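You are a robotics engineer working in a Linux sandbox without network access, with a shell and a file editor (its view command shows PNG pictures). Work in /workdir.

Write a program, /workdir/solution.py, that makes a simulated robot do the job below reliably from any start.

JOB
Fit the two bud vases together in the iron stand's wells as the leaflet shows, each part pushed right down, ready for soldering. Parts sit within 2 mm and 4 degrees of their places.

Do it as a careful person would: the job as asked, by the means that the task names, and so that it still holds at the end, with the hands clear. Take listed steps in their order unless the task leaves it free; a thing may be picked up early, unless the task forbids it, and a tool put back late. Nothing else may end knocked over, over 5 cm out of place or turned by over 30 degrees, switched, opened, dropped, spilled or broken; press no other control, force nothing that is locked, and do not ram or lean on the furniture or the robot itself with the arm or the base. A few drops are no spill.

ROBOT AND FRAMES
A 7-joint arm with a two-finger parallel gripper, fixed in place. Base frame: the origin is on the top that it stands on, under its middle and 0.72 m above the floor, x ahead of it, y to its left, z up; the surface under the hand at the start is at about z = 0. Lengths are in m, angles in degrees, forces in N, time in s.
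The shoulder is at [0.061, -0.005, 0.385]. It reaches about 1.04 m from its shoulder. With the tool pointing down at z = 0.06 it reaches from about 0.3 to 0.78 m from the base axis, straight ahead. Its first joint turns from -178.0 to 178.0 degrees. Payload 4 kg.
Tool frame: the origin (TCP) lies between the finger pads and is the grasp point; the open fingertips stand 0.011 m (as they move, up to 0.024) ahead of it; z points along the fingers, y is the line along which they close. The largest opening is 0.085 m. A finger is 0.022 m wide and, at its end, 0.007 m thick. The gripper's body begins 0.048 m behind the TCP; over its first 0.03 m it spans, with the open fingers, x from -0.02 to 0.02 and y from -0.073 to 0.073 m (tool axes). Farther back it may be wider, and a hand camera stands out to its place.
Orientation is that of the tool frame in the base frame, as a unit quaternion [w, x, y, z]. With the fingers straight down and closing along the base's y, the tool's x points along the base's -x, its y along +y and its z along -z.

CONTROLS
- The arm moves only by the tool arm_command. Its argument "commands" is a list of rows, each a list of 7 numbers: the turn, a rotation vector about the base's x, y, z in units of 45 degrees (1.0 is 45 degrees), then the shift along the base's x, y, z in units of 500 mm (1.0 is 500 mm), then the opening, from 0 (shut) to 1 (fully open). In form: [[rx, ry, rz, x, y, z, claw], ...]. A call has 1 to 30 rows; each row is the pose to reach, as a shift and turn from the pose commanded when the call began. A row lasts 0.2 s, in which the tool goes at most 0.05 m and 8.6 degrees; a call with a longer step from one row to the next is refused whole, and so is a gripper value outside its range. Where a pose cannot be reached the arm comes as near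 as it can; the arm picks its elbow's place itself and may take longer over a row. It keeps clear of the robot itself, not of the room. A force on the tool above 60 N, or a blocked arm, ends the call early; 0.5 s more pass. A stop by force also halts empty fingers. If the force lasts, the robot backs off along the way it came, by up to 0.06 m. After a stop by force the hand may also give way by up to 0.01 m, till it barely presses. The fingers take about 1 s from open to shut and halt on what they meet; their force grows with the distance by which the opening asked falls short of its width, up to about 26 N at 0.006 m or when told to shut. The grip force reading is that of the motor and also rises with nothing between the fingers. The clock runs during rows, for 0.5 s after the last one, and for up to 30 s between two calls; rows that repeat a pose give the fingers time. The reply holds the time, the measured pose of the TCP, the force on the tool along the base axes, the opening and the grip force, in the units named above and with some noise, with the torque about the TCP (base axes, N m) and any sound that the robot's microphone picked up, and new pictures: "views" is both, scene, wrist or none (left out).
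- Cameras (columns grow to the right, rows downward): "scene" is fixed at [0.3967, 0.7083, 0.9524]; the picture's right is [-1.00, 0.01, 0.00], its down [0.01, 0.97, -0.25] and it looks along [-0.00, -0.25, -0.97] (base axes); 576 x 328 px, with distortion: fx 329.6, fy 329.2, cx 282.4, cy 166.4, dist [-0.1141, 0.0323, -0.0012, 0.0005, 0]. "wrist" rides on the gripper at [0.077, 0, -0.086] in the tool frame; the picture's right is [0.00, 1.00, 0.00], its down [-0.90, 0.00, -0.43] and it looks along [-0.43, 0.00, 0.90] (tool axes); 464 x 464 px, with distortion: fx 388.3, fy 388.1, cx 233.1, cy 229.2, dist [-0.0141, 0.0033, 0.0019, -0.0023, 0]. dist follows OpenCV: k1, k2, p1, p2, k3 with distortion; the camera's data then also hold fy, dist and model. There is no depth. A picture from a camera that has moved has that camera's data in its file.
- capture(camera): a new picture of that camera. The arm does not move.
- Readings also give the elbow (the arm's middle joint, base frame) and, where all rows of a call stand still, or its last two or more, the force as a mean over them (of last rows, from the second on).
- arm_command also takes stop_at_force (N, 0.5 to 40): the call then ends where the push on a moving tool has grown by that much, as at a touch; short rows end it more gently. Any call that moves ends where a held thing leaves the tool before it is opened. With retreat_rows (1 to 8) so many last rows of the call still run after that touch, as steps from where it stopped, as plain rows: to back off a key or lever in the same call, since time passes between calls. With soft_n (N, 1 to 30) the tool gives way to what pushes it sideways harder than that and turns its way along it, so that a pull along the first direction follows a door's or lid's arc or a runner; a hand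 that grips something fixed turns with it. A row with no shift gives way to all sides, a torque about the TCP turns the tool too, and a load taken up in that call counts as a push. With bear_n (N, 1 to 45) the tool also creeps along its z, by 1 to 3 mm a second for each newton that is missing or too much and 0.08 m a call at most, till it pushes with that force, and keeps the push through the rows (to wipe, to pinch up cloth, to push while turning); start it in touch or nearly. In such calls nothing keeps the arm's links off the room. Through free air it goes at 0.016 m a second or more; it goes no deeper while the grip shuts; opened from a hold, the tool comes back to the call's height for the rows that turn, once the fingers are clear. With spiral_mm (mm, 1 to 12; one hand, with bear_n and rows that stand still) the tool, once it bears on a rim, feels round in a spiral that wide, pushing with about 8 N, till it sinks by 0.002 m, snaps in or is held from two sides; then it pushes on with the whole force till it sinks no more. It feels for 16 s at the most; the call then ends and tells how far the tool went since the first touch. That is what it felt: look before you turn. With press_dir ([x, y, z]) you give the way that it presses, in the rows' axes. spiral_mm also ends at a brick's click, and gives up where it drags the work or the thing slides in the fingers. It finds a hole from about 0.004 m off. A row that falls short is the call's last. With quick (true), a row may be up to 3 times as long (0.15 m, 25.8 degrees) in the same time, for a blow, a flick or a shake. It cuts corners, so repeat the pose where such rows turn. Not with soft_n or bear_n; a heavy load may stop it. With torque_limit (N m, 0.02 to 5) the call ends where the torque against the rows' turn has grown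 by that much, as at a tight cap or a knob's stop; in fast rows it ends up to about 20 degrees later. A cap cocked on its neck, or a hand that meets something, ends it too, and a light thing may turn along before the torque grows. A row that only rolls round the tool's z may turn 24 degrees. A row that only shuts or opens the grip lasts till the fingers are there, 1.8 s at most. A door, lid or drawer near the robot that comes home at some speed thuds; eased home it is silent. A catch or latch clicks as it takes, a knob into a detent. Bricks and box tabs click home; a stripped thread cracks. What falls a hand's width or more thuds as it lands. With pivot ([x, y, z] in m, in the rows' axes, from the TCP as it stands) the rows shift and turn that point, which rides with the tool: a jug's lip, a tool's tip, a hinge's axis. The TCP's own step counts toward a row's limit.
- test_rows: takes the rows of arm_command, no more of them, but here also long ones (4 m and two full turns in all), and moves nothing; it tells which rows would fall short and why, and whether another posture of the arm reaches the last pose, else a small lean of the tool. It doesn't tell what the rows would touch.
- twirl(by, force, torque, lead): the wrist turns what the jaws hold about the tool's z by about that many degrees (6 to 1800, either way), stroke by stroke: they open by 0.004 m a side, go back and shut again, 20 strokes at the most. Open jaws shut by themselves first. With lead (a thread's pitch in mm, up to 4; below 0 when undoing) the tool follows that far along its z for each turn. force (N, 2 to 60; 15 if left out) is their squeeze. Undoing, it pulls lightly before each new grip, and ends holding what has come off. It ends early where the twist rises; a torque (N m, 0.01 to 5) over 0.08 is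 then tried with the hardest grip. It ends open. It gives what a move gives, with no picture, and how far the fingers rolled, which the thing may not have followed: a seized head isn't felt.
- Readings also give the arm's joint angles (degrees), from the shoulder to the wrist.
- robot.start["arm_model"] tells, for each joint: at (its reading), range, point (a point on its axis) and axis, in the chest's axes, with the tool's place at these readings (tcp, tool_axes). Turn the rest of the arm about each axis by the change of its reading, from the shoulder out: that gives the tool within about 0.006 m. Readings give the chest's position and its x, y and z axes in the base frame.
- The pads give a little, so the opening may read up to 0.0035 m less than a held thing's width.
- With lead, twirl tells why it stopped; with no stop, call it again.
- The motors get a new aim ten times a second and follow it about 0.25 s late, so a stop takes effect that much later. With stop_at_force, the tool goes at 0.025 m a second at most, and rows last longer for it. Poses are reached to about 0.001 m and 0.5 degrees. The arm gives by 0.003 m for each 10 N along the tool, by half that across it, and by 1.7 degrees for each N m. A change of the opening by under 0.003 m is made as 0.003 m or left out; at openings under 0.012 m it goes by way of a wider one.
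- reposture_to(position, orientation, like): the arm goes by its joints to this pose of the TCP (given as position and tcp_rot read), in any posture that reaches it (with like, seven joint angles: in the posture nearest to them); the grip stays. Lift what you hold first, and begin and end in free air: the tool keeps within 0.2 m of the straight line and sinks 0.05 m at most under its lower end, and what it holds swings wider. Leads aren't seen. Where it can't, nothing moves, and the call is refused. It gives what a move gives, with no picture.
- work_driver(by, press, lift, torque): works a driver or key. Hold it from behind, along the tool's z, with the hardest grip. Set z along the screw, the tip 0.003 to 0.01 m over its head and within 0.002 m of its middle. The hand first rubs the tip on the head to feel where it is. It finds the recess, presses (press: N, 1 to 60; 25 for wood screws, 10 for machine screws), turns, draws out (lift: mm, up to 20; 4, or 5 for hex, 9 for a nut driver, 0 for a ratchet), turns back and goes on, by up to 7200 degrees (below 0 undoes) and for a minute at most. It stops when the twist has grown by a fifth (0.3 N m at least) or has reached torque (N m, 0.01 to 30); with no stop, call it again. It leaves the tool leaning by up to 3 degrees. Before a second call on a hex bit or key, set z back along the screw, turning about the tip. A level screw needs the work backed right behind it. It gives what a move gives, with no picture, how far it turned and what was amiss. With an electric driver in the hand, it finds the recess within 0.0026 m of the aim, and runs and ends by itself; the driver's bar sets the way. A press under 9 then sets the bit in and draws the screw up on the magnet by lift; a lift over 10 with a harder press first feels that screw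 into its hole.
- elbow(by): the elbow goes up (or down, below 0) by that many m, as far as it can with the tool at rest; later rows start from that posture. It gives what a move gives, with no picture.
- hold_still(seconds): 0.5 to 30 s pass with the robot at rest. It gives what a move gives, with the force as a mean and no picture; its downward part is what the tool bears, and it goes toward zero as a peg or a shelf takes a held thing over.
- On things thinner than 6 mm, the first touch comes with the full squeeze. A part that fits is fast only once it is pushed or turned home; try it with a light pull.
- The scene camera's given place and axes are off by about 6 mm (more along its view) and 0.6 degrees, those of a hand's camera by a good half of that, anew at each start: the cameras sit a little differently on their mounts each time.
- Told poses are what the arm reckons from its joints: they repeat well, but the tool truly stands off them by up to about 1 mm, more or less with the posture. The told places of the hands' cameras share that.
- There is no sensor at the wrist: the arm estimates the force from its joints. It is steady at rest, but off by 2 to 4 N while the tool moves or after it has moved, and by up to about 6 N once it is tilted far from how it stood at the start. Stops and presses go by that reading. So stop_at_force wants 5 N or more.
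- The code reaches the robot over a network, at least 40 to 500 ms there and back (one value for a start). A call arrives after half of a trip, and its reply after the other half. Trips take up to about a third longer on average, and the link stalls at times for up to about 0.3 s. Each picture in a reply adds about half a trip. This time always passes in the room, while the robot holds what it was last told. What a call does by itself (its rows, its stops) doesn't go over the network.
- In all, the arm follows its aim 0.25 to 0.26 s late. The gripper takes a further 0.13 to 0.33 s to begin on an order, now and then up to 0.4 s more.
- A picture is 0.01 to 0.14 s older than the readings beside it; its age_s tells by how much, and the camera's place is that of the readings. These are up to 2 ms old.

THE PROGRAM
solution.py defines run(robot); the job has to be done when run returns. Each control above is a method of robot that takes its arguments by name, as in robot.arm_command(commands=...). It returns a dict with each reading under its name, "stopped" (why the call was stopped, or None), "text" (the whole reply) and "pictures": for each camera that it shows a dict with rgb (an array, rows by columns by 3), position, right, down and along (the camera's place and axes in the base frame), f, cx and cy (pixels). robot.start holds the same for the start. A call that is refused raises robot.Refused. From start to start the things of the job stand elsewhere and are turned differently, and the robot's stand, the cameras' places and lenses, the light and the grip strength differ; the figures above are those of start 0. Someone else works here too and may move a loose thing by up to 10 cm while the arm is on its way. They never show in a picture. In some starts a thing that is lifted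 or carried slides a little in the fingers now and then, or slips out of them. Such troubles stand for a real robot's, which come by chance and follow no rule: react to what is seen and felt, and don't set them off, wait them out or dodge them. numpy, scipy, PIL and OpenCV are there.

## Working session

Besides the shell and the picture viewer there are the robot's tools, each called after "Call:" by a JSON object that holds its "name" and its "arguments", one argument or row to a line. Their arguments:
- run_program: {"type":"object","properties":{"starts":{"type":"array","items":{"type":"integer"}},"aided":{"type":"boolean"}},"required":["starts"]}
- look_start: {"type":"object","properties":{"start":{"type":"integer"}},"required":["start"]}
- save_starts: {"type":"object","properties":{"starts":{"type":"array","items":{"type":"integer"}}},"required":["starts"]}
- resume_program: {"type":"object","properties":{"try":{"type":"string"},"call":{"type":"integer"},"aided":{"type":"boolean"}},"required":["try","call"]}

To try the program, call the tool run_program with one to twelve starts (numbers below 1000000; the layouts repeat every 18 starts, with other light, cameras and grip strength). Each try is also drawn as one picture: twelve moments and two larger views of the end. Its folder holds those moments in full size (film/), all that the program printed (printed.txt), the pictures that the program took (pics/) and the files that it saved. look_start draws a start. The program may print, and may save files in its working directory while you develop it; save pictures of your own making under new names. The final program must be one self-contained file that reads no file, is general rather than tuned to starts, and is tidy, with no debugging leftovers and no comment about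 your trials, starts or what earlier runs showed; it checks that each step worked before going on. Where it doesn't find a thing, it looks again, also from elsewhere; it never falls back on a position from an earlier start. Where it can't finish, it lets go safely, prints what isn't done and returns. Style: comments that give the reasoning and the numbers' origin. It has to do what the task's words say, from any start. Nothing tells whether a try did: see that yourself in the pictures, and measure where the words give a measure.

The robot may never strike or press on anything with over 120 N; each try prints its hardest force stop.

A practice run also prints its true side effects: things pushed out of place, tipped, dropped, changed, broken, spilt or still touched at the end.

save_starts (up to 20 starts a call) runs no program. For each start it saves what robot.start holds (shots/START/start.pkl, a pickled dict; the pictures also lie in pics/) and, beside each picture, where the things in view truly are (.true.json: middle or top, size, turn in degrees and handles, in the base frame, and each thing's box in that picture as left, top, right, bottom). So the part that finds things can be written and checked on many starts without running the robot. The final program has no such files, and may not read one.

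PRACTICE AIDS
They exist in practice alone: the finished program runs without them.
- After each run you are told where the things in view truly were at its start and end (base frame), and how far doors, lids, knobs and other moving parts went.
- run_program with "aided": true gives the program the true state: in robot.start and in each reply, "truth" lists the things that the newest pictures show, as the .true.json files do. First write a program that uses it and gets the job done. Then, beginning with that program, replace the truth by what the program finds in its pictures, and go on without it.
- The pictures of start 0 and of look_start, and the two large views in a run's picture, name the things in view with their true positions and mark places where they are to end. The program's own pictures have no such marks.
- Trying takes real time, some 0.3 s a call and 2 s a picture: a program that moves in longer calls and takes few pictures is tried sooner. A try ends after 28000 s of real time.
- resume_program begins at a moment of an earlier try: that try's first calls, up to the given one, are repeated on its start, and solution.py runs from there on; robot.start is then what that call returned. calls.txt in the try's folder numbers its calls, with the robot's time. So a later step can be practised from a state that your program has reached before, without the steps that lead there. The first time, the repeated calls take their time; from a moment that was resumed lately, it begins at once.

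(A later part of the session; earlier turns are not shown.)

```bash
cd /workdir && cat src/p3_vision.py src/p4_fit.py
```

```text
# ---------------------------------------------------------------- pictures

DARK_LEVEL = 25     # grey levels added before taking contrasts, so that grain in the dark is no edge
CLEAR_EDGE = 0.04   # contrast per pixel that counts as half an edge; grain gives about 0.01
DIRECTIONS = 12     # of edges, in half a turn


def pixels(picture, in_camera):
    """Project points given in a camera's own axes through its lens (OpenCV's model)."""
    depth = np.maximum(in_camera[..., 2], 1e-3)
    x, y = in_camera[..., 0] / depth, in_camera[..., 1] / depth
    k1, k2, p1, p2, k3 = picture.get('dist', np.zeros(5))
    r2 = np.minimum(x * x + y * y, 1.5)             # the polynomial only holds inside the picture
    scale = 1 + r2 * (k1 + r2 * (k2 + r2 * k3))
    u = picture['f'] * (x * scale + 2 * p1 * x * y + p2 * (r2 + 2 * x * x))
    v = picture.get('fy', picture['f']) * (y * scale + p1 * (r2 + 2 * y * y) + 2 * p2 * x * y)
    return np.stack([u + picture['cx'], v + picture['cy']], -1)


def camera_axes(picture):
    u, _, vt = np.linalg.svd(np.stack([picture['right'], picture['down'], picture['along']], 1))
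    return u @ vt


def tool_axes(reply):
    return Rotation.from_quat(np.roll(reply['tcp_rot'], -1)).as_matrix()


def all_round(values, normals):
    """A mean over an outline's points to which edges of all directions have to add. Otherwise two
    long lines, like the board's rim, would pass for a lying part."""
    moments = normals[:, [0, 0, 1]] * normals[:, [0, 1, 1]]
    found, whole = (m[0] * m[2] - m[1] ** 2 for m in ((values @ moments).T, moments.sum(0)))
    return np.sqrt(np.maximum(found, 0) / (whole + 1e-9))


class Mount:
    """Where the wrist camera sits in the tool frame: as told at first, later as calibrated."""

    def __init__(self, reply):
        picture, tool = reply['pictures']['wrist'], tool_axes(reply)
        self.axes = self.told_axes = tool.T @ camera_axes(picture)
        self.place = self.told_place = tool.T @ (picture['position'] - np.array(reply['position']))


class View:
    """A wrist picture with the pose of the tool that took it."""

    def __init__(self, reply, mount):
        self.picture, self.mount = reply['pictures']['wrist'], mount
        self.tcp, self.width = np.array(reply['position']), reply['width']
        self.tool = camera_axes(self.picture) @ mount.told_axes.T   # finer than tcp_rot's digits
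        self.image = cv2.GaussianBlur(self.picture['rgb'].astype(np.float32), (0, 0), 0.7)
        self._maps = {}

    @property
    def eye(self):
        return self.tcp + self.tool @ self.mount.place

    def project(self, points):
        return pixels(self.picture, (points - self.eye) @ (self.tool @ self.mount.axes))

    def inside(self, uv, margin=3):
        return ((uv >= margin) & (uv < np.array(self.image.shape[1::-1]) - 1 - margin)).all(-1)

    def shows(self, points):
        """Whether each point is in the picture, with no finger in the line of sight."""
        seen = self.inside(self.project(points))
        for mirror in ([1, 1, 1], [1, -1, 1]):
            eye = self.mount.place * mirror
            rays = (points - self.tcp) @ self.tool * mirror - eye + 1e-12
            for box in finger_boxes(self.width):
                t = (np.array(box)[:, None] - eye) / rays
                enter, leave = t.min(0).max(1), t.max(0).min(1)
                seen &= (enter > leave) | (enter > 1) | (leave < 0)
        return seen

    def outline(self, thing, others=(), step=3):
        """The thing's visible edge points, about step pixels apart, their normals in the picture,
        and the share of its edges that neither the fingers nor the other parts hide."""
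        eye = self.eye
        points, tangents = thing.edges(
            eye, step * np.linalg.norm(thing.middle - eye) / self.picture['f'])
        rays = unit(eye - points)
        near = np.geomspace(MM, 0.09, 24)[:, None]
        front = thing.depth(points[:, None] + near * rays[:, None]).max(1) < 0.15 * MM
        points, tangents, rays = points[front], tangents[front], rays[front]
        keep = self.shows(points)
        for other in others:
            to_other = ((other.middle - points) * rays).sum(1)[:, None]
            passing = np.linalg.norm(points + to_other * rays - other.middle, axis=1)
            if passing.min() < 0.05:                # no part reaches farther from its middle
                along = np.maximum(to_other + np.linspace(-0.05, 0.05, 34), MM)
                keep &= other.depth(points[:, None] + along[..., None] * rays[:, None]).max(1) < 0
        points, tangents = points[keep], tangents[keep]
        along = unit(self.project(points + 1e-4 * tangents) - self.project(points) + 1e-9)
        return points, along[:, ::-1] * [1, -1], keep.mean()

    def edge_maps(self, spread):
        """For each direction, how clearly (0 to 1) an edge across it lies within spread pixels."""
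        if spread not in self._maps:
            level = cv2.blur(self.image.mean(2), (5, 5)) + DARK_LEVEL
            gx, gy = (cv2.Sobel(self.image, cv2.CV_32F, *d, scale=1 / 8) for d in ((1, 0), (0, 1)))
            xx, xy, yy = ((a * b).mean(2) / level ** 2 for a, b in ((gx, gx), (gx, gy), (gy, gy)))
            disc = cv2.getStructuringElement(cv2.MORPH_ELLIPSE, (2 * spread + 1,) * 2)
            maps = []
            for angle in np.arange(DIRECTIONS) * np.pi / DIRECTIONS:
                c, s = float(np.cos(angle)), float(np.sin(angle))
                across = np.maximum(c * c * xx + 2 * c * s * xy + s * s * yy, 0)
                edge = np.sqrt(across) - 1.5 * np.sqrt(np.maximum(xx + yy - across, 0))
                edge = np.maximum(edge, 0) ** 2
                edge = edge / (edge + CLEAR_EDGE ** 2)
                maps.append(cv2.GaussianBlur(cv2.dilate(edge, disc), (0, 0), 0.5 + spread / 2))
            self._maps[spread] = np.array(maps, np.float16)
        return self._maps[spread]

    def edge_scores(self, points, normals, spread):
        """The mean edge response for each of many placings of the same edge points."""
        angle = np.arctan2(normals[:, 1], normals[:, 0])
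        direction = np.round(angle / np.pi * DIRECTIONS).astype(int) % DIRECTIONS
        uv = self.project(points)
        seen = self.inside(uv)
        u, v = np.moveaxis(np.round(uv * seen[..., None]).astype(int), -1, 0)
        return all_round(self.edge_maps(spread)[direction, v, u].astype(float) * seen, normals)

    def nearest_edges(self, points, normals, reach):
        """Along each normal: the offset in pixels of the best edge within reach, and how
        clear (0 to 1) it is."""
        t = np.arange(-reach - 1, reach + 1.01, 0.25)
        uv = (self.project(points)[:, None] + t[:, None] * normals[:, None]).astype(np.float32)
        colours = cv2.remap(self.image, uv[..., 0], uv[..., 1], cv2.INTER_CUBIC,
                            borderMode=cv2.BORDER_REPLICATE)
        slope = np.sqrt(((colours[:, 4:] - colours[:, :-4]) ** 2).mean(2))      # per pixel
        t = t[2:-2]
        peak = (slope[:, 2:-2] >= slope[:, 1:-3]) & (slope[:, 2:-2] >= slope[:, 3:-1])
        merit = np.sqrt(slope[:, 2:-2]) * peak * np.exp(-(t[2:-2] / reach) ** 2)
        rows, best = np.arange(len(uv)), merit.argmax(1) + 2
        left, top, right = (slope[rows, best + k] for k in (-2, 0, 2))
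        fine = np.clip((right - left) / np.maximum(2 * top - left - right, 1e-3) / 4, -0.25, 0.25)
        edge = (top * (merit.max(1) > 0) / (colours[rows, best + 2].mean(1) + DARK_LEVEL)) ** 2
        return t[best] + fine, edge / (edge + CLEAR_EDGE ** 2)

    def agreement(self, thing, others=()):
        """The share of the thing's visible outline that has an edge within a pixel, and the
        share of its outline that is visible."""
        points, normals, in_sight = self.outline(thing, others)
        if len(points) < 10:
            return 0.0, 0.0
        offsets, clear = self.nearest_edges(points, normals, 1.5)
        return all_round(clear * np.exp(-offsets ** 4), normals), in_sight

    def colour_fit(self, part):
        """How well (0 to 1) the picture has the part's colour. Blue is under half of red on brass,
        about 0.8 of it on the board, and more on the grey metal. A glint can whiten most brass."""
        heights, angles = grid((0.15, 0.85, 0.1), (0, 6, 0.5)).T
        heights = heights * part.kind.height
        e1 = unit(np.cross(part.axis, self.eye - part.base))
        out = np.outer(np.cos(angles), e1) + np.outer(np.sin(angles), np.cross(part.axis, e1))
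        points = part.at(heights) + 0.8 * part.kind.radius(heights)[:, None] * out
        u, v = np.round(self.project(points[self.shows(points)])).astype(int).T
        red, _, blue = self.image[v, u].T
        brass = np.mean(blue < 0.6 * red - 5) if len(u) else 0.0
        return np.clip(brass / 0.1 if part.kind.brass else (0.6 - brass) / 0.3, 0, 1)


# ---------------------------------------------------------------- matching things to pictures

# Likeness of a thing to its pictures: about 0.6 in its true pose and 0.2 where it is not.
PLAUSIBLE, CONVINCING = 0.33, 0.43
TILE = 0.04         # an outline worked out for the middle of such a square serves for all of it


class Freedom:
    """The ways in which a thing may be moved to match a picture: shifts along some directions and
    turns (in radians) about some axes through a pivot, each with how far it is expected to go."""

    def __init__(self, pivot, shifts, turns=()):
        self.pivot = pivot
        self.shifts, self.turns = (np.reshape([v for v, _ in ways], (-1, 3))
                                   for ways in (shifts, turns))
        self.spreads = np.array([spread for _, spread in (*shifts, *turns)])

    def motion(self, amounts):
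        """Rotation and shift for one row of amounts, or a stack of them for several rows."""
        n = len(self.shifts)
        rotation = turn(amounts[..., n:] @ self.turns)
        return rotation, self.pivot - rotation @ self.pivot + amounts[..., :n] @ self.shifts

    def velocities(self, points):
        return [*self.shifts, *(np.cross(axis, points - self.pivot) for axis in self.turns)]


def sliding(thing):
    """The freedom of a thing on a level surface."""
    return Freedom(thing.middle, [(heading(0), 0.01), (heading(90), 0.01)], [(UP, 0.3)])


def scan(view, thing, freedom, amounts, spread, others=()):
    """How well the thing's outline meets edges after each of the given motions."""
    points, normals, _ = view.outline(thing, others, step=2 + spread)
    if len(points) < 10:
        return np.zeros(len(amounts))
    scores = []
    for first in range(0, len(amounts), 1000):      # a thousand at a time, to spare the memory
        rotation, shift = freedom.motion(amounts[first:first + 1000])
        placed = points @ rotation.transpose(0, 2, 1) + shift[:, None]
        scores.append(view.edge_scores(placed, normals, spread))
    return np.concatenate(scores)


def refine(views, thing, freedom, others=(), reaches=(2, 2, 1.5, 1.5)):
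    """Pull the thing's outline onto the nearest edges by robust least squares, seeking them
    ever fewer pixels away."""
    amounts, prior = np.zeros(len(freedom.spreads)), np.diag(freedom.spreads ** -2)
    for reach in reaches:
        moved = thing.moved(*freedom.motion(amounts))
        rows = [np.zeros((0, len(amounts) + 2))]
        for view in views:
            points, normals, _ = view.outline(moved, others)
            if len(points):
                uv = view.project(points)
                slopes = [((view.project(points + 1e-4 * v) - uv) * normals).sum(1) / 1e-4
                          for v in freedom.velocities(points)]
                rows.append(np.column_stack([*slopes, *view.nearest_edges(points, normals, reach)]))
        rows, step = np.vstack(rows), 0 * amounts
        slopes, offsets, clear = rows[:, :-2], rows[:, -2], rows[:, -1]
        for _ in range(5):
            weighted = slopes.T * clear / (1 + ((offsets - slopes @ step) / (reach / 3)) ** 2)
            step = np.linalg.solve(weighted @ slopes + prior, weighted @ offsets - prior @ amounts)
        amounts = amounts + step
    return thing.moved(*freedom.motion(amounts))


def likeness(views, part, others=()):
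    """How much the pictures look like this part in this pose, from 0 to 1: the agreement of its
    edges, marked down for the wrong colour."""
    total, weight = 0.0, 0.05                       # so that a mere glimpse counts for little
    for view in views:
        agreed, in_sight = view.agreement(part, others)
        total += in_sight ** 2 * agreed * view.colour_fit(part)
        weight += in_sight ** 2
    return total / weight


def locate(views, part, others=(), span=8 * MM):
    """Find a resting part near where it is thought to be: the best of a grid of shifts, refined.
    A lying part may also have rolled round, or have one end up on something."""
    freedom = sliding(part)
    amounts = grid((-span, span, MM), (-span, span, MM), (-0.2 * part.lying, 0.2 * part.lying, 0.1))
    scores = sum(scan(view, part, freedom, amounts, 1, others) for view in views)
    part = part.moved(*freedom.motion(amounts[scores.argmax()]))
    if part.lying:
        freedom = Freedom(part.middle, [(heading(0), 0.01), (heading(90), 0.01), (UP, 0.5 * MM)],
                          [(UP, 0.3), (unit(np.cross(UP, part.axis)), 0.02)])
    return refine(views, part, freedom, others)


def search(views, templates, places, known, count):
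    """Try each template (a part resting over the origin) all over the tiles at the given places.
    Returns so many of the best distinct matches that no known part accounts for."""
    shifts = grid(*[(-TILE / 2, TILE / 2, 2.5 * MM)] * 2, (0, 0, 1))
    hits = []
    for view in views:
        for place in places[view.shows(places)]:
            for template in templates:
                part = replace(template, base=template.base + place)
                scores = scan(view, part, sliding(part), shifts, 2)
                part = replace(part, base=part.base + shifts[scores.argmax()])
                hits.append((scores.max(), view, part))
    best = []
    for _, view, part in sorted(hits, key=lambda hit: -hit[0]):
        if (len(best) < count and not any(alike(part, other) for other in best)
                and not any(part.runs_into(other) for other in known)
                and view.colour_fit(part) > 0.5 and view.outline(part, known)[2] > 0.4):
            best.append(part)
    return best


def alike(a, b):
    """Whether two matches are one and the same part in one pose."""
    return a.kind is b.kind and np.linalg.norm(a.base - b.base) < 6 * MM and a.axis @ b.axis > 0.9


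def follow_in_hand(view, part):
    """Where a held part truly is, given where it was held. The pads leave it free to slide,
    mostly downward, and to swing about the line between them. A shadow can pass for an edge, so
    a jump has to fit clearly better than staying put."""
    closing = view.tool[:, 1]
    level = unit(np.cross(closing, UP))

    def freedom(part):
        return Freedom(part.at(part.kind.grip),
                       [(level, 1.5 * MM), (-UP, 5 * MM), (closing, 0.5 * MM)],
                       [(closing, 0.05), (level, 0.03)])

    slides = grid((-4 * MM, 4 * MM, MM), (-3 * MM, 22 * MM, MM), (0, 0, 1), (0, 0, 1),
                  (-0.1, 0.1, 0.05))
    jumps = []
    for swing in np.arange(-0.7, 0.71, 0.05):
        swung = part.moved(*freedom(part).motion(np.array([0, 0, 0, swing, 0])))
        scores = scan(view, swung, freedom(swung), slides, 1)
        jumps.append((scores.max(), swung.moved(*freedom(swung).motion(slides[scores.argmax()]))))
    jumped = max(jumps, key=lambda jump: jump[0])[1]
    stayed, jumped = (refine([view], guess, freedom(guess)) for guess in (part, jumped))
    needed = max(likeness([view], stayed) + 0.04, PLAUSIBLE)
    return jumped if likeness([view], jumped) > needed else stayed


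def find_board(picture, ruled_out):
    """The board's rough middle and direction, from the scene picture. It is the cream oblong with
    a bluish one, the stand, in its middle. Red over blue tells them apart, also in shadow."""
    cell = 0.006
    points = grid((-0.6, 1.2, cell), (-1.2, 1.2, cell), (BOARD_TOP, BOARD_TOP, 1)).reshape(301, -1, 3)
    uv = pixels(picture, (points - picture['position']) @ camera_axes(picture)).astype(np.float32)
    red, _, blue = cv2.split(cv2.blur(picture['rgb'].astype(np.float32), (3, 3)) + DARK_LEVEL)
    warmth = np.log(red / blue)
    warmth = np.clip(warmth - np.median(warmth), -0.15, 0.15)   # brass is no warmer than the board
    plan = cv2.remap(warmth, uv[..., 0], uv[..., 1], cv2.INTER_LINEAR)
    allowed = abs(np.linalg.norm(points, axis=-1) - 0.55) < 0.25    # the arm's reach
    for place in ruled_out:
        allowed &= np.linalg.norm(points - place, axis=-1) > 0.1
    offsets = grid(*[(-0.33, 0.33, cell)] * 2).reshape(111, 111, 2)
    boards = []
    for angle in range(0, 180, 5):
        local = abs(offsets @ np.c_[heading(angle), heading(angle + 90)][:2])
        score = allowed.astype(float)
        for half, sign in ((BOARD_HALF, 1), (STAND_HALF, -1)):
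            within = (local < half).all(-1)
            around = (local < half + 0.03).all(-1) & ~within
            contrast = cv2.filter2D(plan, -1, within / within.sum() - around / around.sum())
            score *= np.maximum(sign * contrast, 0)
        boards.append((score.max(), points.reshape(-1, 3)[score.argmax()], heading(angle)))
    return max(boards, key=lambda board: board[0])[1:]


def find_stand(view, guess, span, others=()):
    """The stand as one picture shows it, within span of a guess."""
    step = np.linalg.norm(view.eye - guess.middle) / 100            # about 4 pixels
    amounts = grid((-span, span, step), (-span, span, step), (-0.2, 0.2, 0.04))
    scores = scan(view, guess, sliding(guess), amounts, 3, others)
    stand = guess.moved(*sliding(guess).motion(amounts[scores.argmax()]))
    return refine([view], stand, sliding(stand), others, (4, 3, 2))


def calibrate(views, stand):
    """Fit the camera's mount and the stand's place together. The views differ in the hand's
    turn and height, so an error of the mount cannot pass for a shift of the stand."""
    mount, freedom = views[0].mount, sliding(stand)
    expected = np.array([3 * MM] * 3 + [0.006] * 3)         # the mount's stated tolerance

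    def assume(x):
        mount.place, mount.axes = mount.told_place + x[:3], turn(x[3:6]) @ mount.told_axes
        return stand.moved(*freedom.motion(x[6:]))

    def misfit(x):
        now = assume(x)
        return np.concatenate([x[:6] / expected] + [
            clear * ((view.project(now.middle + local @ now.frame) * normals).sum(1) - seen)
            for view, local, normals, seen, clear in matches])

    x = np.zeros(9)
    stands = [find_stand(view, assume(x), 0.02) for view in views]  # the views disagree at first
    for reach in (6, 5, 4, 3, 2, 1.5, 1.5):
        matches = []
        for view, there in zip(views, stands):
            points, normals, _ = view.outline(there)
            if len(points):
                offsets, clear = view.nearest_edges(points, normals, reach)
                matches.append((view, (points - there.middle) @ there.frame.T, normals,
                                (view.project(points) * normals).sum(1) + offsets, clear))
        x = least_squares(misfit, x, loss='cauchy', f_scale=reach / 4, x_scale=MM).x
        stands = [assume(x)] * len(views)
    return stands[0]
```

```bash
cd /workdir && cat src/p5_arm.py src/p6_bench.py
```

```text
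# ---------------------------------------------------------------- the arm

FULL_OPENING = 0.085
PAD_HALF = 0.011        # half the width of a finger pad
SHOULDER_JOINT = np.array([0.061, -0.005, 0.385])
WRIST_JOINT = np.array([0, 0, -0.31])       # in the tool frame, from the arm's model
EASY_REACH = 0.71       # from shoulder to wrist, with the elbow still bent by 30 degrees


class Setback(Exception):
    """A step has not worked. The robot has to look round again before it goes on."""


@dataclass(frozen=True, eq=False)
class Pose:
    """A pose of the tool. With no tilt or roll it points straight down, its camera toward the
    yaw. A positive tilt turns it about the fingers' closing line, lowering the camera."""
    place: np.ndarray
    yaw: float
    tilt: float = 0.0
    roll: float = 0.0

    @cached_property
    def axes(self):
        euler = Rotation.from_euler('ZXY', [self.yaw, self.roll, self.tilt], degrees=True)
        return euler.as_matrix() * [1, -1, -1]

    def shifted(self, by):
        return replace(self, place=self.place + by)

    def at_height(self, z):
        return replace(self, place=np.append(self.place[:2], z))

    def carry(self, points):
        """From the tool frame to the base frame."""
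        return points @ self.axes.T + self.place

    @property
    def overreach(self):
        """How much farther out the wrist is than the arm easily reaches."""
        wrist = self.carry(WRIST_JOINT) - SHOULDER_JOINT
        return max(np.linalg.norm(wrist[:2]) - np.sqrt(EASY_REACH ** 2 - wrist[2] ** 2), 0)

    def drawn_in(self):
        return self.shifted(-self.overreach * heading(bearing(self.place - SHOULDER_JOINT)))

    def path(self, goals, step, turn_step):
        """Poses from here through the goals, at most so far and so many degrees apart."""
        corners = np.array([[*p.place, p.yaw, p.tilt, p.roll] for p in (self, *goals)])
        poses = []
        for here, way in zip(corners, np.diff(corners, axis=0)):
            n = 1 + int(max(np.linalg.norm(way[:3]) / step, np.linalg.norm(way[3:]) / turn_step))
            poses += [Pose(x[:3], *x[3:]) for x in np.linspace(here, here + way, n + 1)[1:]]
        return poses

    def route(self, goal):
        """The corners of a safe way to a far pose. A tilted hand that turned would circle round
        the line of the forearm and flip the wrist over, so it straightens up first. And high
        over the vases the arm reaches less far."""
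        if abs(goal.yaw - self.yaw) < 45 and np.linalg.norm((goal.place - self.place)[:2]) < 0.06:
            return [goal]
        return [Pose(pose.place, pose.yaw).at_height(0.28).drawn_in().at_height(pose.place[2])
                for pose in (self, goal)] + [goal]


def erecting(held, base, yaw):
    """The pose in which a held part (given in the tool frame) stands upright on the given base."""
    x, y, z = held.axis * [1, -1, -1]
    pose = Pose(base, yaw, -np.degrees(np.arctan2(x, z)), np.degrees(np.arcsin(y)))
    return pose.shifted(-pose.axes @ held.base)


class Arm:
    """Moves to poses in the base frame. Rows count from the pose last commanded, so it keeps that."""

    def __init__(self, robot):
        self.robot, self.reply, self.mount = robot, robot.start, Mount(robot.start)
        self.opening = FULL_OPENING
        # The last joint tells which way round the wrist is wound.
        self.pose = self.measured(bearing(self.reply['position']) + self.reply['joint angles'][6])

    def measured(self, near_yaw=None):
        euler = Rotation.from_matrix(tool_axes(self.reply) * [1, -1, -1])
        yaw, roll, tilt = euler.as_euler('ZXY', degrees=True)
        yaw = nearest_turn(yaw, self.pose.yaw if near_yaw is None else near_yaw)
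        return Pose(np.array(self.reply['position']), yaw, tilt, roll)

    def rows(self, poses):
        """The rows for a path. Its turns count on past 180 degrees, so that they keep their way."""
        turns = [np.zeros(3)]
        for pose in poses:
            short = Rotation.from_matrix(pose.axes @ self.pose.axes.T).as_rotvec(degrees=True)
            ways = short, short - 360 * unit(short + 1e-12)
            turns.append(min(ways, key=lambda way: np.linalg.norm(way - turns[-1])))
        shifts = np.array([pose.place for pose in poses]) - self.pose.place
        claw = np.full(len(poses), min(self.opening / FULL_OPENING, 1))
        return np.c_[np.array(turns[1:]) / 45, shifts / 0.5, claw].tolist()

    def reaches(self, goal):
        """Whether the arm can come down to that pose."""
        above = goal.shifted(0.1 * UP)
        poses = self.pose.path(self.pose.route(above) + [goal], 0.2, 40)
        return 'would fall short' not in self.robot.test_rows(commands=self.rows(poses))['text']

    def run(self, poses, **options):
        """Go through the poses. Returns why the arm stopped early, or None."""
        for first in range(0, len(poses), 24):      # 24 rows turn by less than half a turn
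            some = poses[first:first + 24]
            try:
                self.reply = self.robot.arm_command(commands=self.rows(some), **options)
            except self.robot.Refused as refusal:
                raise Setback(f'a move was refused: {refusal}') from refusal
            self.pose = some[-1]
            if self.reply['stopped'] or 'out of reach' in self.reply['text']:
                self.pose = self.measured()         # the next rows count from where it is
                return self.reply['stopped'] or 'fell short'
        return None

    def go(self, *goals, step=0.04):
        """Move through free air."""
        stopped = self.run(self.pose.path(goals, step, 7))
        if stopped:
            raise Setback(f'the arm {stopped}')

    def feel(self, goal, force=8, step=5 * MM):
        """Move slowly until something is touched; tells whether it was. The force reading is
        up to 4 N off in motion."""
        return bool(self.run(self.pose.path([goal], step, 2), stop_at_force=force))

    @property
    def contorted(self):
        """Whether the wrist has flipped over or the elbow has swung far round, which takes away
        much of the hand's range. That holds for a hand that points down, well above the table."""
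        angles = self.reply['joint angles']
        return angles[5] < 0 or abs(angles[2]) > 90

    def untangle(self):
        """Go back to the plain posture, elbow up. The tool swings by up to 0.2 m meanwhile."""
        azimuth = bearing(self.pose.place - SHOULDER_JOINT)
        try:
            self.reply = self.robot.reposture_to(
                position=self.reply['position'], orientation=self.reply['tcp_rot'],
                like=[azimuth, 30, 0, 75, 0, 75, self.pose.yaw - azimuth])
        except self.robot.Refused:
            return                                  # nothing has moved; make do as it is
        self.pose = self.measured()

    def spiral(self, force):
        """Bear down and feel round for the way in. It finds holes up to 4 mm off."""
        self.run(4 * [self.pose], bear_n=force, spiral_mm=3, press_dir=[0, 0, -1])
        self.pose = self.measured()

    def set_fingers(self, opening):
        """Open or shut the fingers and wait for them; returns the width between them."""
        self.opening = opening
        self.run(3 * [self.pose])
        return self.reply['width']

    def look(self):
        """Take a wrist picture at rest. That is also the time to take up any drift between the
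        pose kept here and the robot's."""
        self.run([self.pose], views='wrist')
        drift = np.array(self.reply['position']) - self.pose.place
        self.pose = self.pose.shifted(0.3 * drift) if abs(drift).max() < 4 * MM else self.measured()
        return View(self.reply, self.mount)


# ---------------------------------------------------------------- the bench, and room for the hand

YAWS = np.arange(-170, 171, 10)     # of the hand, about the outward direction
TALLEST = BOARD_TOP + BELLY.height  # no loose part stands higher, wherever it may have got to


class Bench:
    """What is known of the work place."""

    def __init__(self, stand):
        outward = nearest_turn(bearing(stand.axis) - 90, bearing(stand.middle))
        if abs(outward - bearing(stand.middle)) > 90:
            outward = nearest_turn(outward + 180, bearing(stand.middle))
        self.outward = outward                      # across the board, away from the robot
        self.middle = stand.middle * [1, 1, 0]
        self.frame = np.array([heading(outward + 90), heading(outward), UP])
        self.stand = Stand(stand.middle, self.frame[0])
        self.vases = {side: [] for side in SIDES}   # the parts in place, from the foot up
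        self.loose = []
        self.refuted = []                           # matches that a closer look did not bear out

    def to_base(self, local):
        """From board coordinates: along it, outward, and up from the table."""
        return self.middle + np.array(local) @ self.frame

    def to_board(self, points):
        return (points - self.middle) @ self.frame.T

    @property
    def built(self):
        return [part for side in SIDES for part in self.vases[side]]

    def others(self, part=None):
        return [other for other in self.built + self.loose if other is not part]

    def left_to_fit(self):
        return Counter(kind for side in SIDES for kind in STEPS[len(self.vases[side]):])

    def seat(self, side):
        """Where the base of that vase's next part belongs."""
        height = sum(part.kind.ledge for part in self.vases[side]) - WELL_DEPTH
        return self.stand.well(side) + height * UP

    def summit(self, side):
        """The highest point of that vase so far."""
        return max([STAND_TOP] + [part.top for part in self.vases[side]])

    def level(self, place):
        """The height of the surface at a place."""
        if self.stand.depth(np.append(place[:2], BOARD_TOP)) > 0:
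            return STAND_TOP
        return BOARD_TOP if (abs(self.to_board(place)[:2]) < BOARD_HALF).all() else 0.0

    def tiles(self, margin, z):
        """Places at a height, all over the board and a margin round it, short of the leaflet."""
        places = self.middle + grid((-0.6, 0.6, TILE), (-0.6, 0.6, TILE), (z, z, 1))
        local = self.to_board(places)[:, :2]
        return places[(abs(local) < BOARD_HALF + margin).all(1) & (local[:, 1] > -0.17)]

    def odd_places(self):
        """Where else a part may have landed: on the table round the board, or on the stand."""
        return np.array([place for z in (0.0, STAND_TOP) for place in self.tiles(0.15, z)
                         if any(self.level(place + TILE / 2 * np.array([x, y, 0])) == z
                                for x, y in product(SIDES, SIDES))])


def take_stock(bench, views, new_views):
    """Bring the list of loose parts up to date from these views; tells whether all are found."""
    wanted, built, scores = bench.left_to_fit(), bench.built, {}

    def weigh(guesses):
        """Add more matches, keep the best that can all be true, and tell what is still missing."""
        for guess in guesses:
            part = locate(views, guess, built)
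            if guess.bottom > STAND_TOP + MM or abs(guess.bottom - bench.level(part.middle)) < 7 * MM:
                # There are so many fallen poses that one more easily matches by chance.
                doubts = (part.lean > 30) + sum(alike(part, other) for other in bench.refuted)
                scores[part] = likeness(views, part, built) - 0.07 * doubts
        bench.loose = []
        # The top of a neck looks like any other spigot, so the other kinds choose first.
        for part in sorted(scores, key=lambda part: 0.2 * (part.kind is NECK) - scores[part]):
            if (scores[part] > PLAUSIBLE
                    and sum(other.kind is part.kind for other in bench.loose) < wanted[part.kind]
                    and not any(part.runs_into(other) for other in bench.loose)):
                bench.loose.append(part)
        return wanted - Counter(part.kind for part in bench.loose if scores[part] > CONVINCING)

    def seek(kinds, places, fallen):
        known = built + [part for part in bench.loose if scores[part] > CONVINCING + 0.1]
        return [part for kind in kinds
                for part in search(new_views, resting(kind, kind.leans if fallen else (0,)),
                                   places, known, 25 if fallen else 12)]

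    # The likely comes first: where they were, standing on the board, and lying on it.
    board, elsewhere = bench.tiles(TILE / 2, BOARD_TOP), bench.odd_places()
    missing = weigh(bench.loose)
    missing = weigh(seek(missing, board, False))
    missing = weigh(seek(missing, board, True) + seek(missing, elsewhere, False))
    on_vases = [Part(kind, np.append(bench.seat(side)[:2], z), UP)
                for side in SIDES for kind in STEPS[len(bench.vases[side]):][:1] if kind in missing
                for z in (bench.seat(side)[2], bench.summit(side))]
    return not weigh(seek(missing, elsewhere, True) + on_vases)


class Relief:
    """A height map of the bench in 1 mm cells, grown by ever wider margins. The hand comes down
    on things from above, so whatever clears the map also has a clear way there."""
    HALF = np.array([500, 350])
    MARGINS = np.arange(2, 13, 2)

    def __init__(self, bench, without=None):
        self.bench = bench
        corners = np.array([[1, 1], [1, -1], [-1, -1], [-1, 1]])
        faces = [bench.to_base(np.c_[corners * BOARD_HALF, np.full(4, BOARD_TOP)]),
                 bench.stand.middle + (corners * STAND_HALF) @ bench.stand.frame[:2]]
        faces += [bench.to_base(np.c_[corners * PEG_RADIUS + [side * u, v], np.full(4, PEG_TOP)])
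                  for u, v in PEGS for side in SIDES]
        faces += [ring for part in bench.others(without) for ring in part.rings]
        heights = np.zeros(2 * self.HALF[::-1] + 1, np.float32)
        for face in sorted(faces, key=lambda face: face[:, 2].max()):
            cv2.fillConvexPoly(heights, self.cells(face), face[:, 2].max())
        along, outward = (np.arange(-h, h + 1, dtype=np.float32) * MM for h in self.HALF)
        # The leaflet leans back from 15 mm or more behind the board, and is 0.27 high.
        heights = np.maximum(heights, np.clip((-0.135 - outward) / 0.45, 0, 0.27)[:, None])
        disc = cv2.getStructuringElement(cv2.MORPH_ELLIPSE, (5, 5))
        layers = []
        for margin in self.MARGINS:
            # Heights are known far better than places, so they need little margin.
            heights = cv2.dilate(heights, disc) + 0.3 * MM
            if margin == 6:     # the dish and brush may be beyond the board's ends: rather keep off
                heights = np.where(abs(along) > 0.30, np.maximum(heights, 0.08), heights)
            layers.append(heights)
        self.layers = np.array(layers)

    def cells(self, points):
        cells = np.round(self.bench.to_board(points)[:, :2] / MM) + self.HALF
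        return np.clip(cells, 0, 2 * self.HALF).astype(np.int32)

    def under(self, points):
        u, v = self.cells(points).T
        return self.layers[:, v, u]

    def crowding(self, points):
        """The cost of being there: nothing with 12 mm of room, 5 with 6 mm, endless under 2 mm."""
        room = self.MARGINS[(points[:, 2] > self.under(points)).all(1)]
        return 60 / room.max() - 5 if len(room) else np.inf

    def clear_height(self, pose, points):
        """The height of the TCP at which the tool-frame points pass well over everything."""
        carried = pose.at_height(0).carry(points)
        return (np.maximum(self.under(carried)[-1], TALLEST) - carried[:, 2]).max() + 0.015


def tilt_cost(tilt):
    """A tilted hand sees less and feels less exactly."""
    return abs(tilt) / 10 + (tilt / 20) ** 2


def strain(pose):
    """The cost of a pose to the arm: for reaching far, and for winding the wrist's last joint
    toward its stops at 175 degrees."""
    wound = abs(pose.yaw - bearing(pose.place - SHOULDER_JOINT))
    return 200 * pose.overreach + wound / 100 + max(wound - 140, 0) / 5 if wound < 180 else np.inf


def cheapest_first(options):
    return [option for cost, option in sorted(options, key=lambda o: o[0]) if cost < np.inf]


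@dataclass(frozen=True)
class Grip:
    """A way to take a part. The fingers always close across its axis, at some height on it."""
    height: float
    yaw: float
    tilt: float
    opening: float

    def overlap(self, part):
        """How far the fingertips may go past the axis: on a standing part, as low as they do with
        an upright hand; on a fallen one, until a pad's corner is 2.5 mm over the surface."""
        depth, most = part.kind.overlap, part.kind.overlap
        if part.lean > 30:
            depth, most = part.at(self.height)[2] - part.bottom - 2.5 * MM, 11 * MM
        tilt = np.radians(self.tilt)
        return min(most, (depth - PAD_HALF * abs(np.sin(tilt))) / np.cos(tilt))

    def pose(self, part):
        yaw = self.yaw
        if part.lying:                              # along its axis, one way or the other
            yaw = nearest_turn(2 * bearing(part.axis), 2 * yaw) / 2
        pose = Pose(part.at(self.height), yaw, self.tilt)
        ahead = self.overlap(part) - fingertip(2 * part.kind.radius(self.height))
        return pose.shifted(ahead * pose.axes[:, 2])


def open_hand(opening, width):
    """The open hand, as far forward as its fingertips come when they close on that width."""
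    return hand_points(opening) + [0, 0, fingertip(width) - fingertip(opening)]


def grips(bench, part):
    """The ways to take a part, best first: with room round the hand, and with little tilt, both
    now and once the part is held upright. A fallen part may also be taken near its bottom, but
    then it can only be turned and set down again."""
    relief, kind, options = Relief(bench), part.kind, []
    yaws = bench.outward + YAWS
    if part.lying:
        yaws = [nearest_turn(bearing(part.axis) + flip, bench.outward) for flip in (0, 180)]
    for height in (kind.grip,) if part.lean < 30 else (kind.grip, 7 * MM):
        width = 2 * kind.radius(height)
        for opening, yaw, tilt in product((width + 0.018, width + 0.011), yaws, range(-60, 31, 10)):
            grip = Grip(height, yaw, tilt, opening)
            if grip.overlap(part) < MM:
                continue
            pose = grip.pose(part)
            upright = erecting(part.moved(pose.axes.T, 0), part.base, yaw)
            # Dark parts show best with the pale board behind them.
            behind = abs(bench.to_board(part.base - 0.07 * heading(yaw))[:2]) - BOARD_HALF
            options.append((relief.crowding(pose.carry(open_hand(opening, width)))
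                            + tilt_cost(tilt) + tilt_cost(upright.tilt)
                            + 3 * MM / grip.overlap(part) + 20 * (height != kind.grip)
                            + 40 * max(*behind, 0) + strain(pose.shifted(0.1 * UP)), grip))
    return cheapest_first(options)


def seatings(bench, held, side):
    """The ways to put the held part on a vase and let go, best first, as (pose, opening). The
    fingers had best close across the stand, with the camera looking away from the other vase."""
    relief, width, options = Relief(bench), held.kind.width, []
    for opening, yaw in product((width + 0.018, width + 0.011), YAWS):
        pose = erecting(held, bench.seat(side), bench.outward + yaw)
        options.append((relief.crowding(pose.carry(hand_points(width)))
                        + relief.crowding(pose.carry(hand_points(opening)))
                        + abs(yaw + 90 * side) / 30 + strain(pose), (pose, opening)))
    return cheapest_first(options)


def lay_downs(bench, held, hand, near):
    """The poses in which to set the held part down on a free spot of the board, best first: as
    nearly upright as the hand can turn it, and not far away."""
    relief, outside, options = Relief(bench), held.rings[::4].reshape(-1, 3), []
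    for yaw in bench.outward + np.arange(-120, 121, 30):
        upright = erecting(held, np.zeros(3), yaw)
        for tilt in np.unique(np.clip(upright.tilt, np.arange(-60, 1, 10), np.arange(60, -1, -10))):
            pose = replace(upright, tilt=tilt)
            points = pose.carry(np.vstack([outside, hand]))
            middle, lowest = pose.carry(held.middle), points[:, 2].min()
            fall = pose.carry(outside)[:, 2].min() - lowest     # where the hand is the lower
            for spot in bench.tiles(-0.04, BOARD_TOP):
                shift = spot - np.append(middle[:2], lowest)
                options.append((relief.crowding(points + shift + 3 * MM * UP) + 500 * fall
                                + abs(tilt - upright.tilt) / 2 + strain(pose.shifted(shift))
                                + 10 * np.linalg.norm((spot - near)[:2]), pose.shifted(shift)))
    return cheapest_first(options)
```

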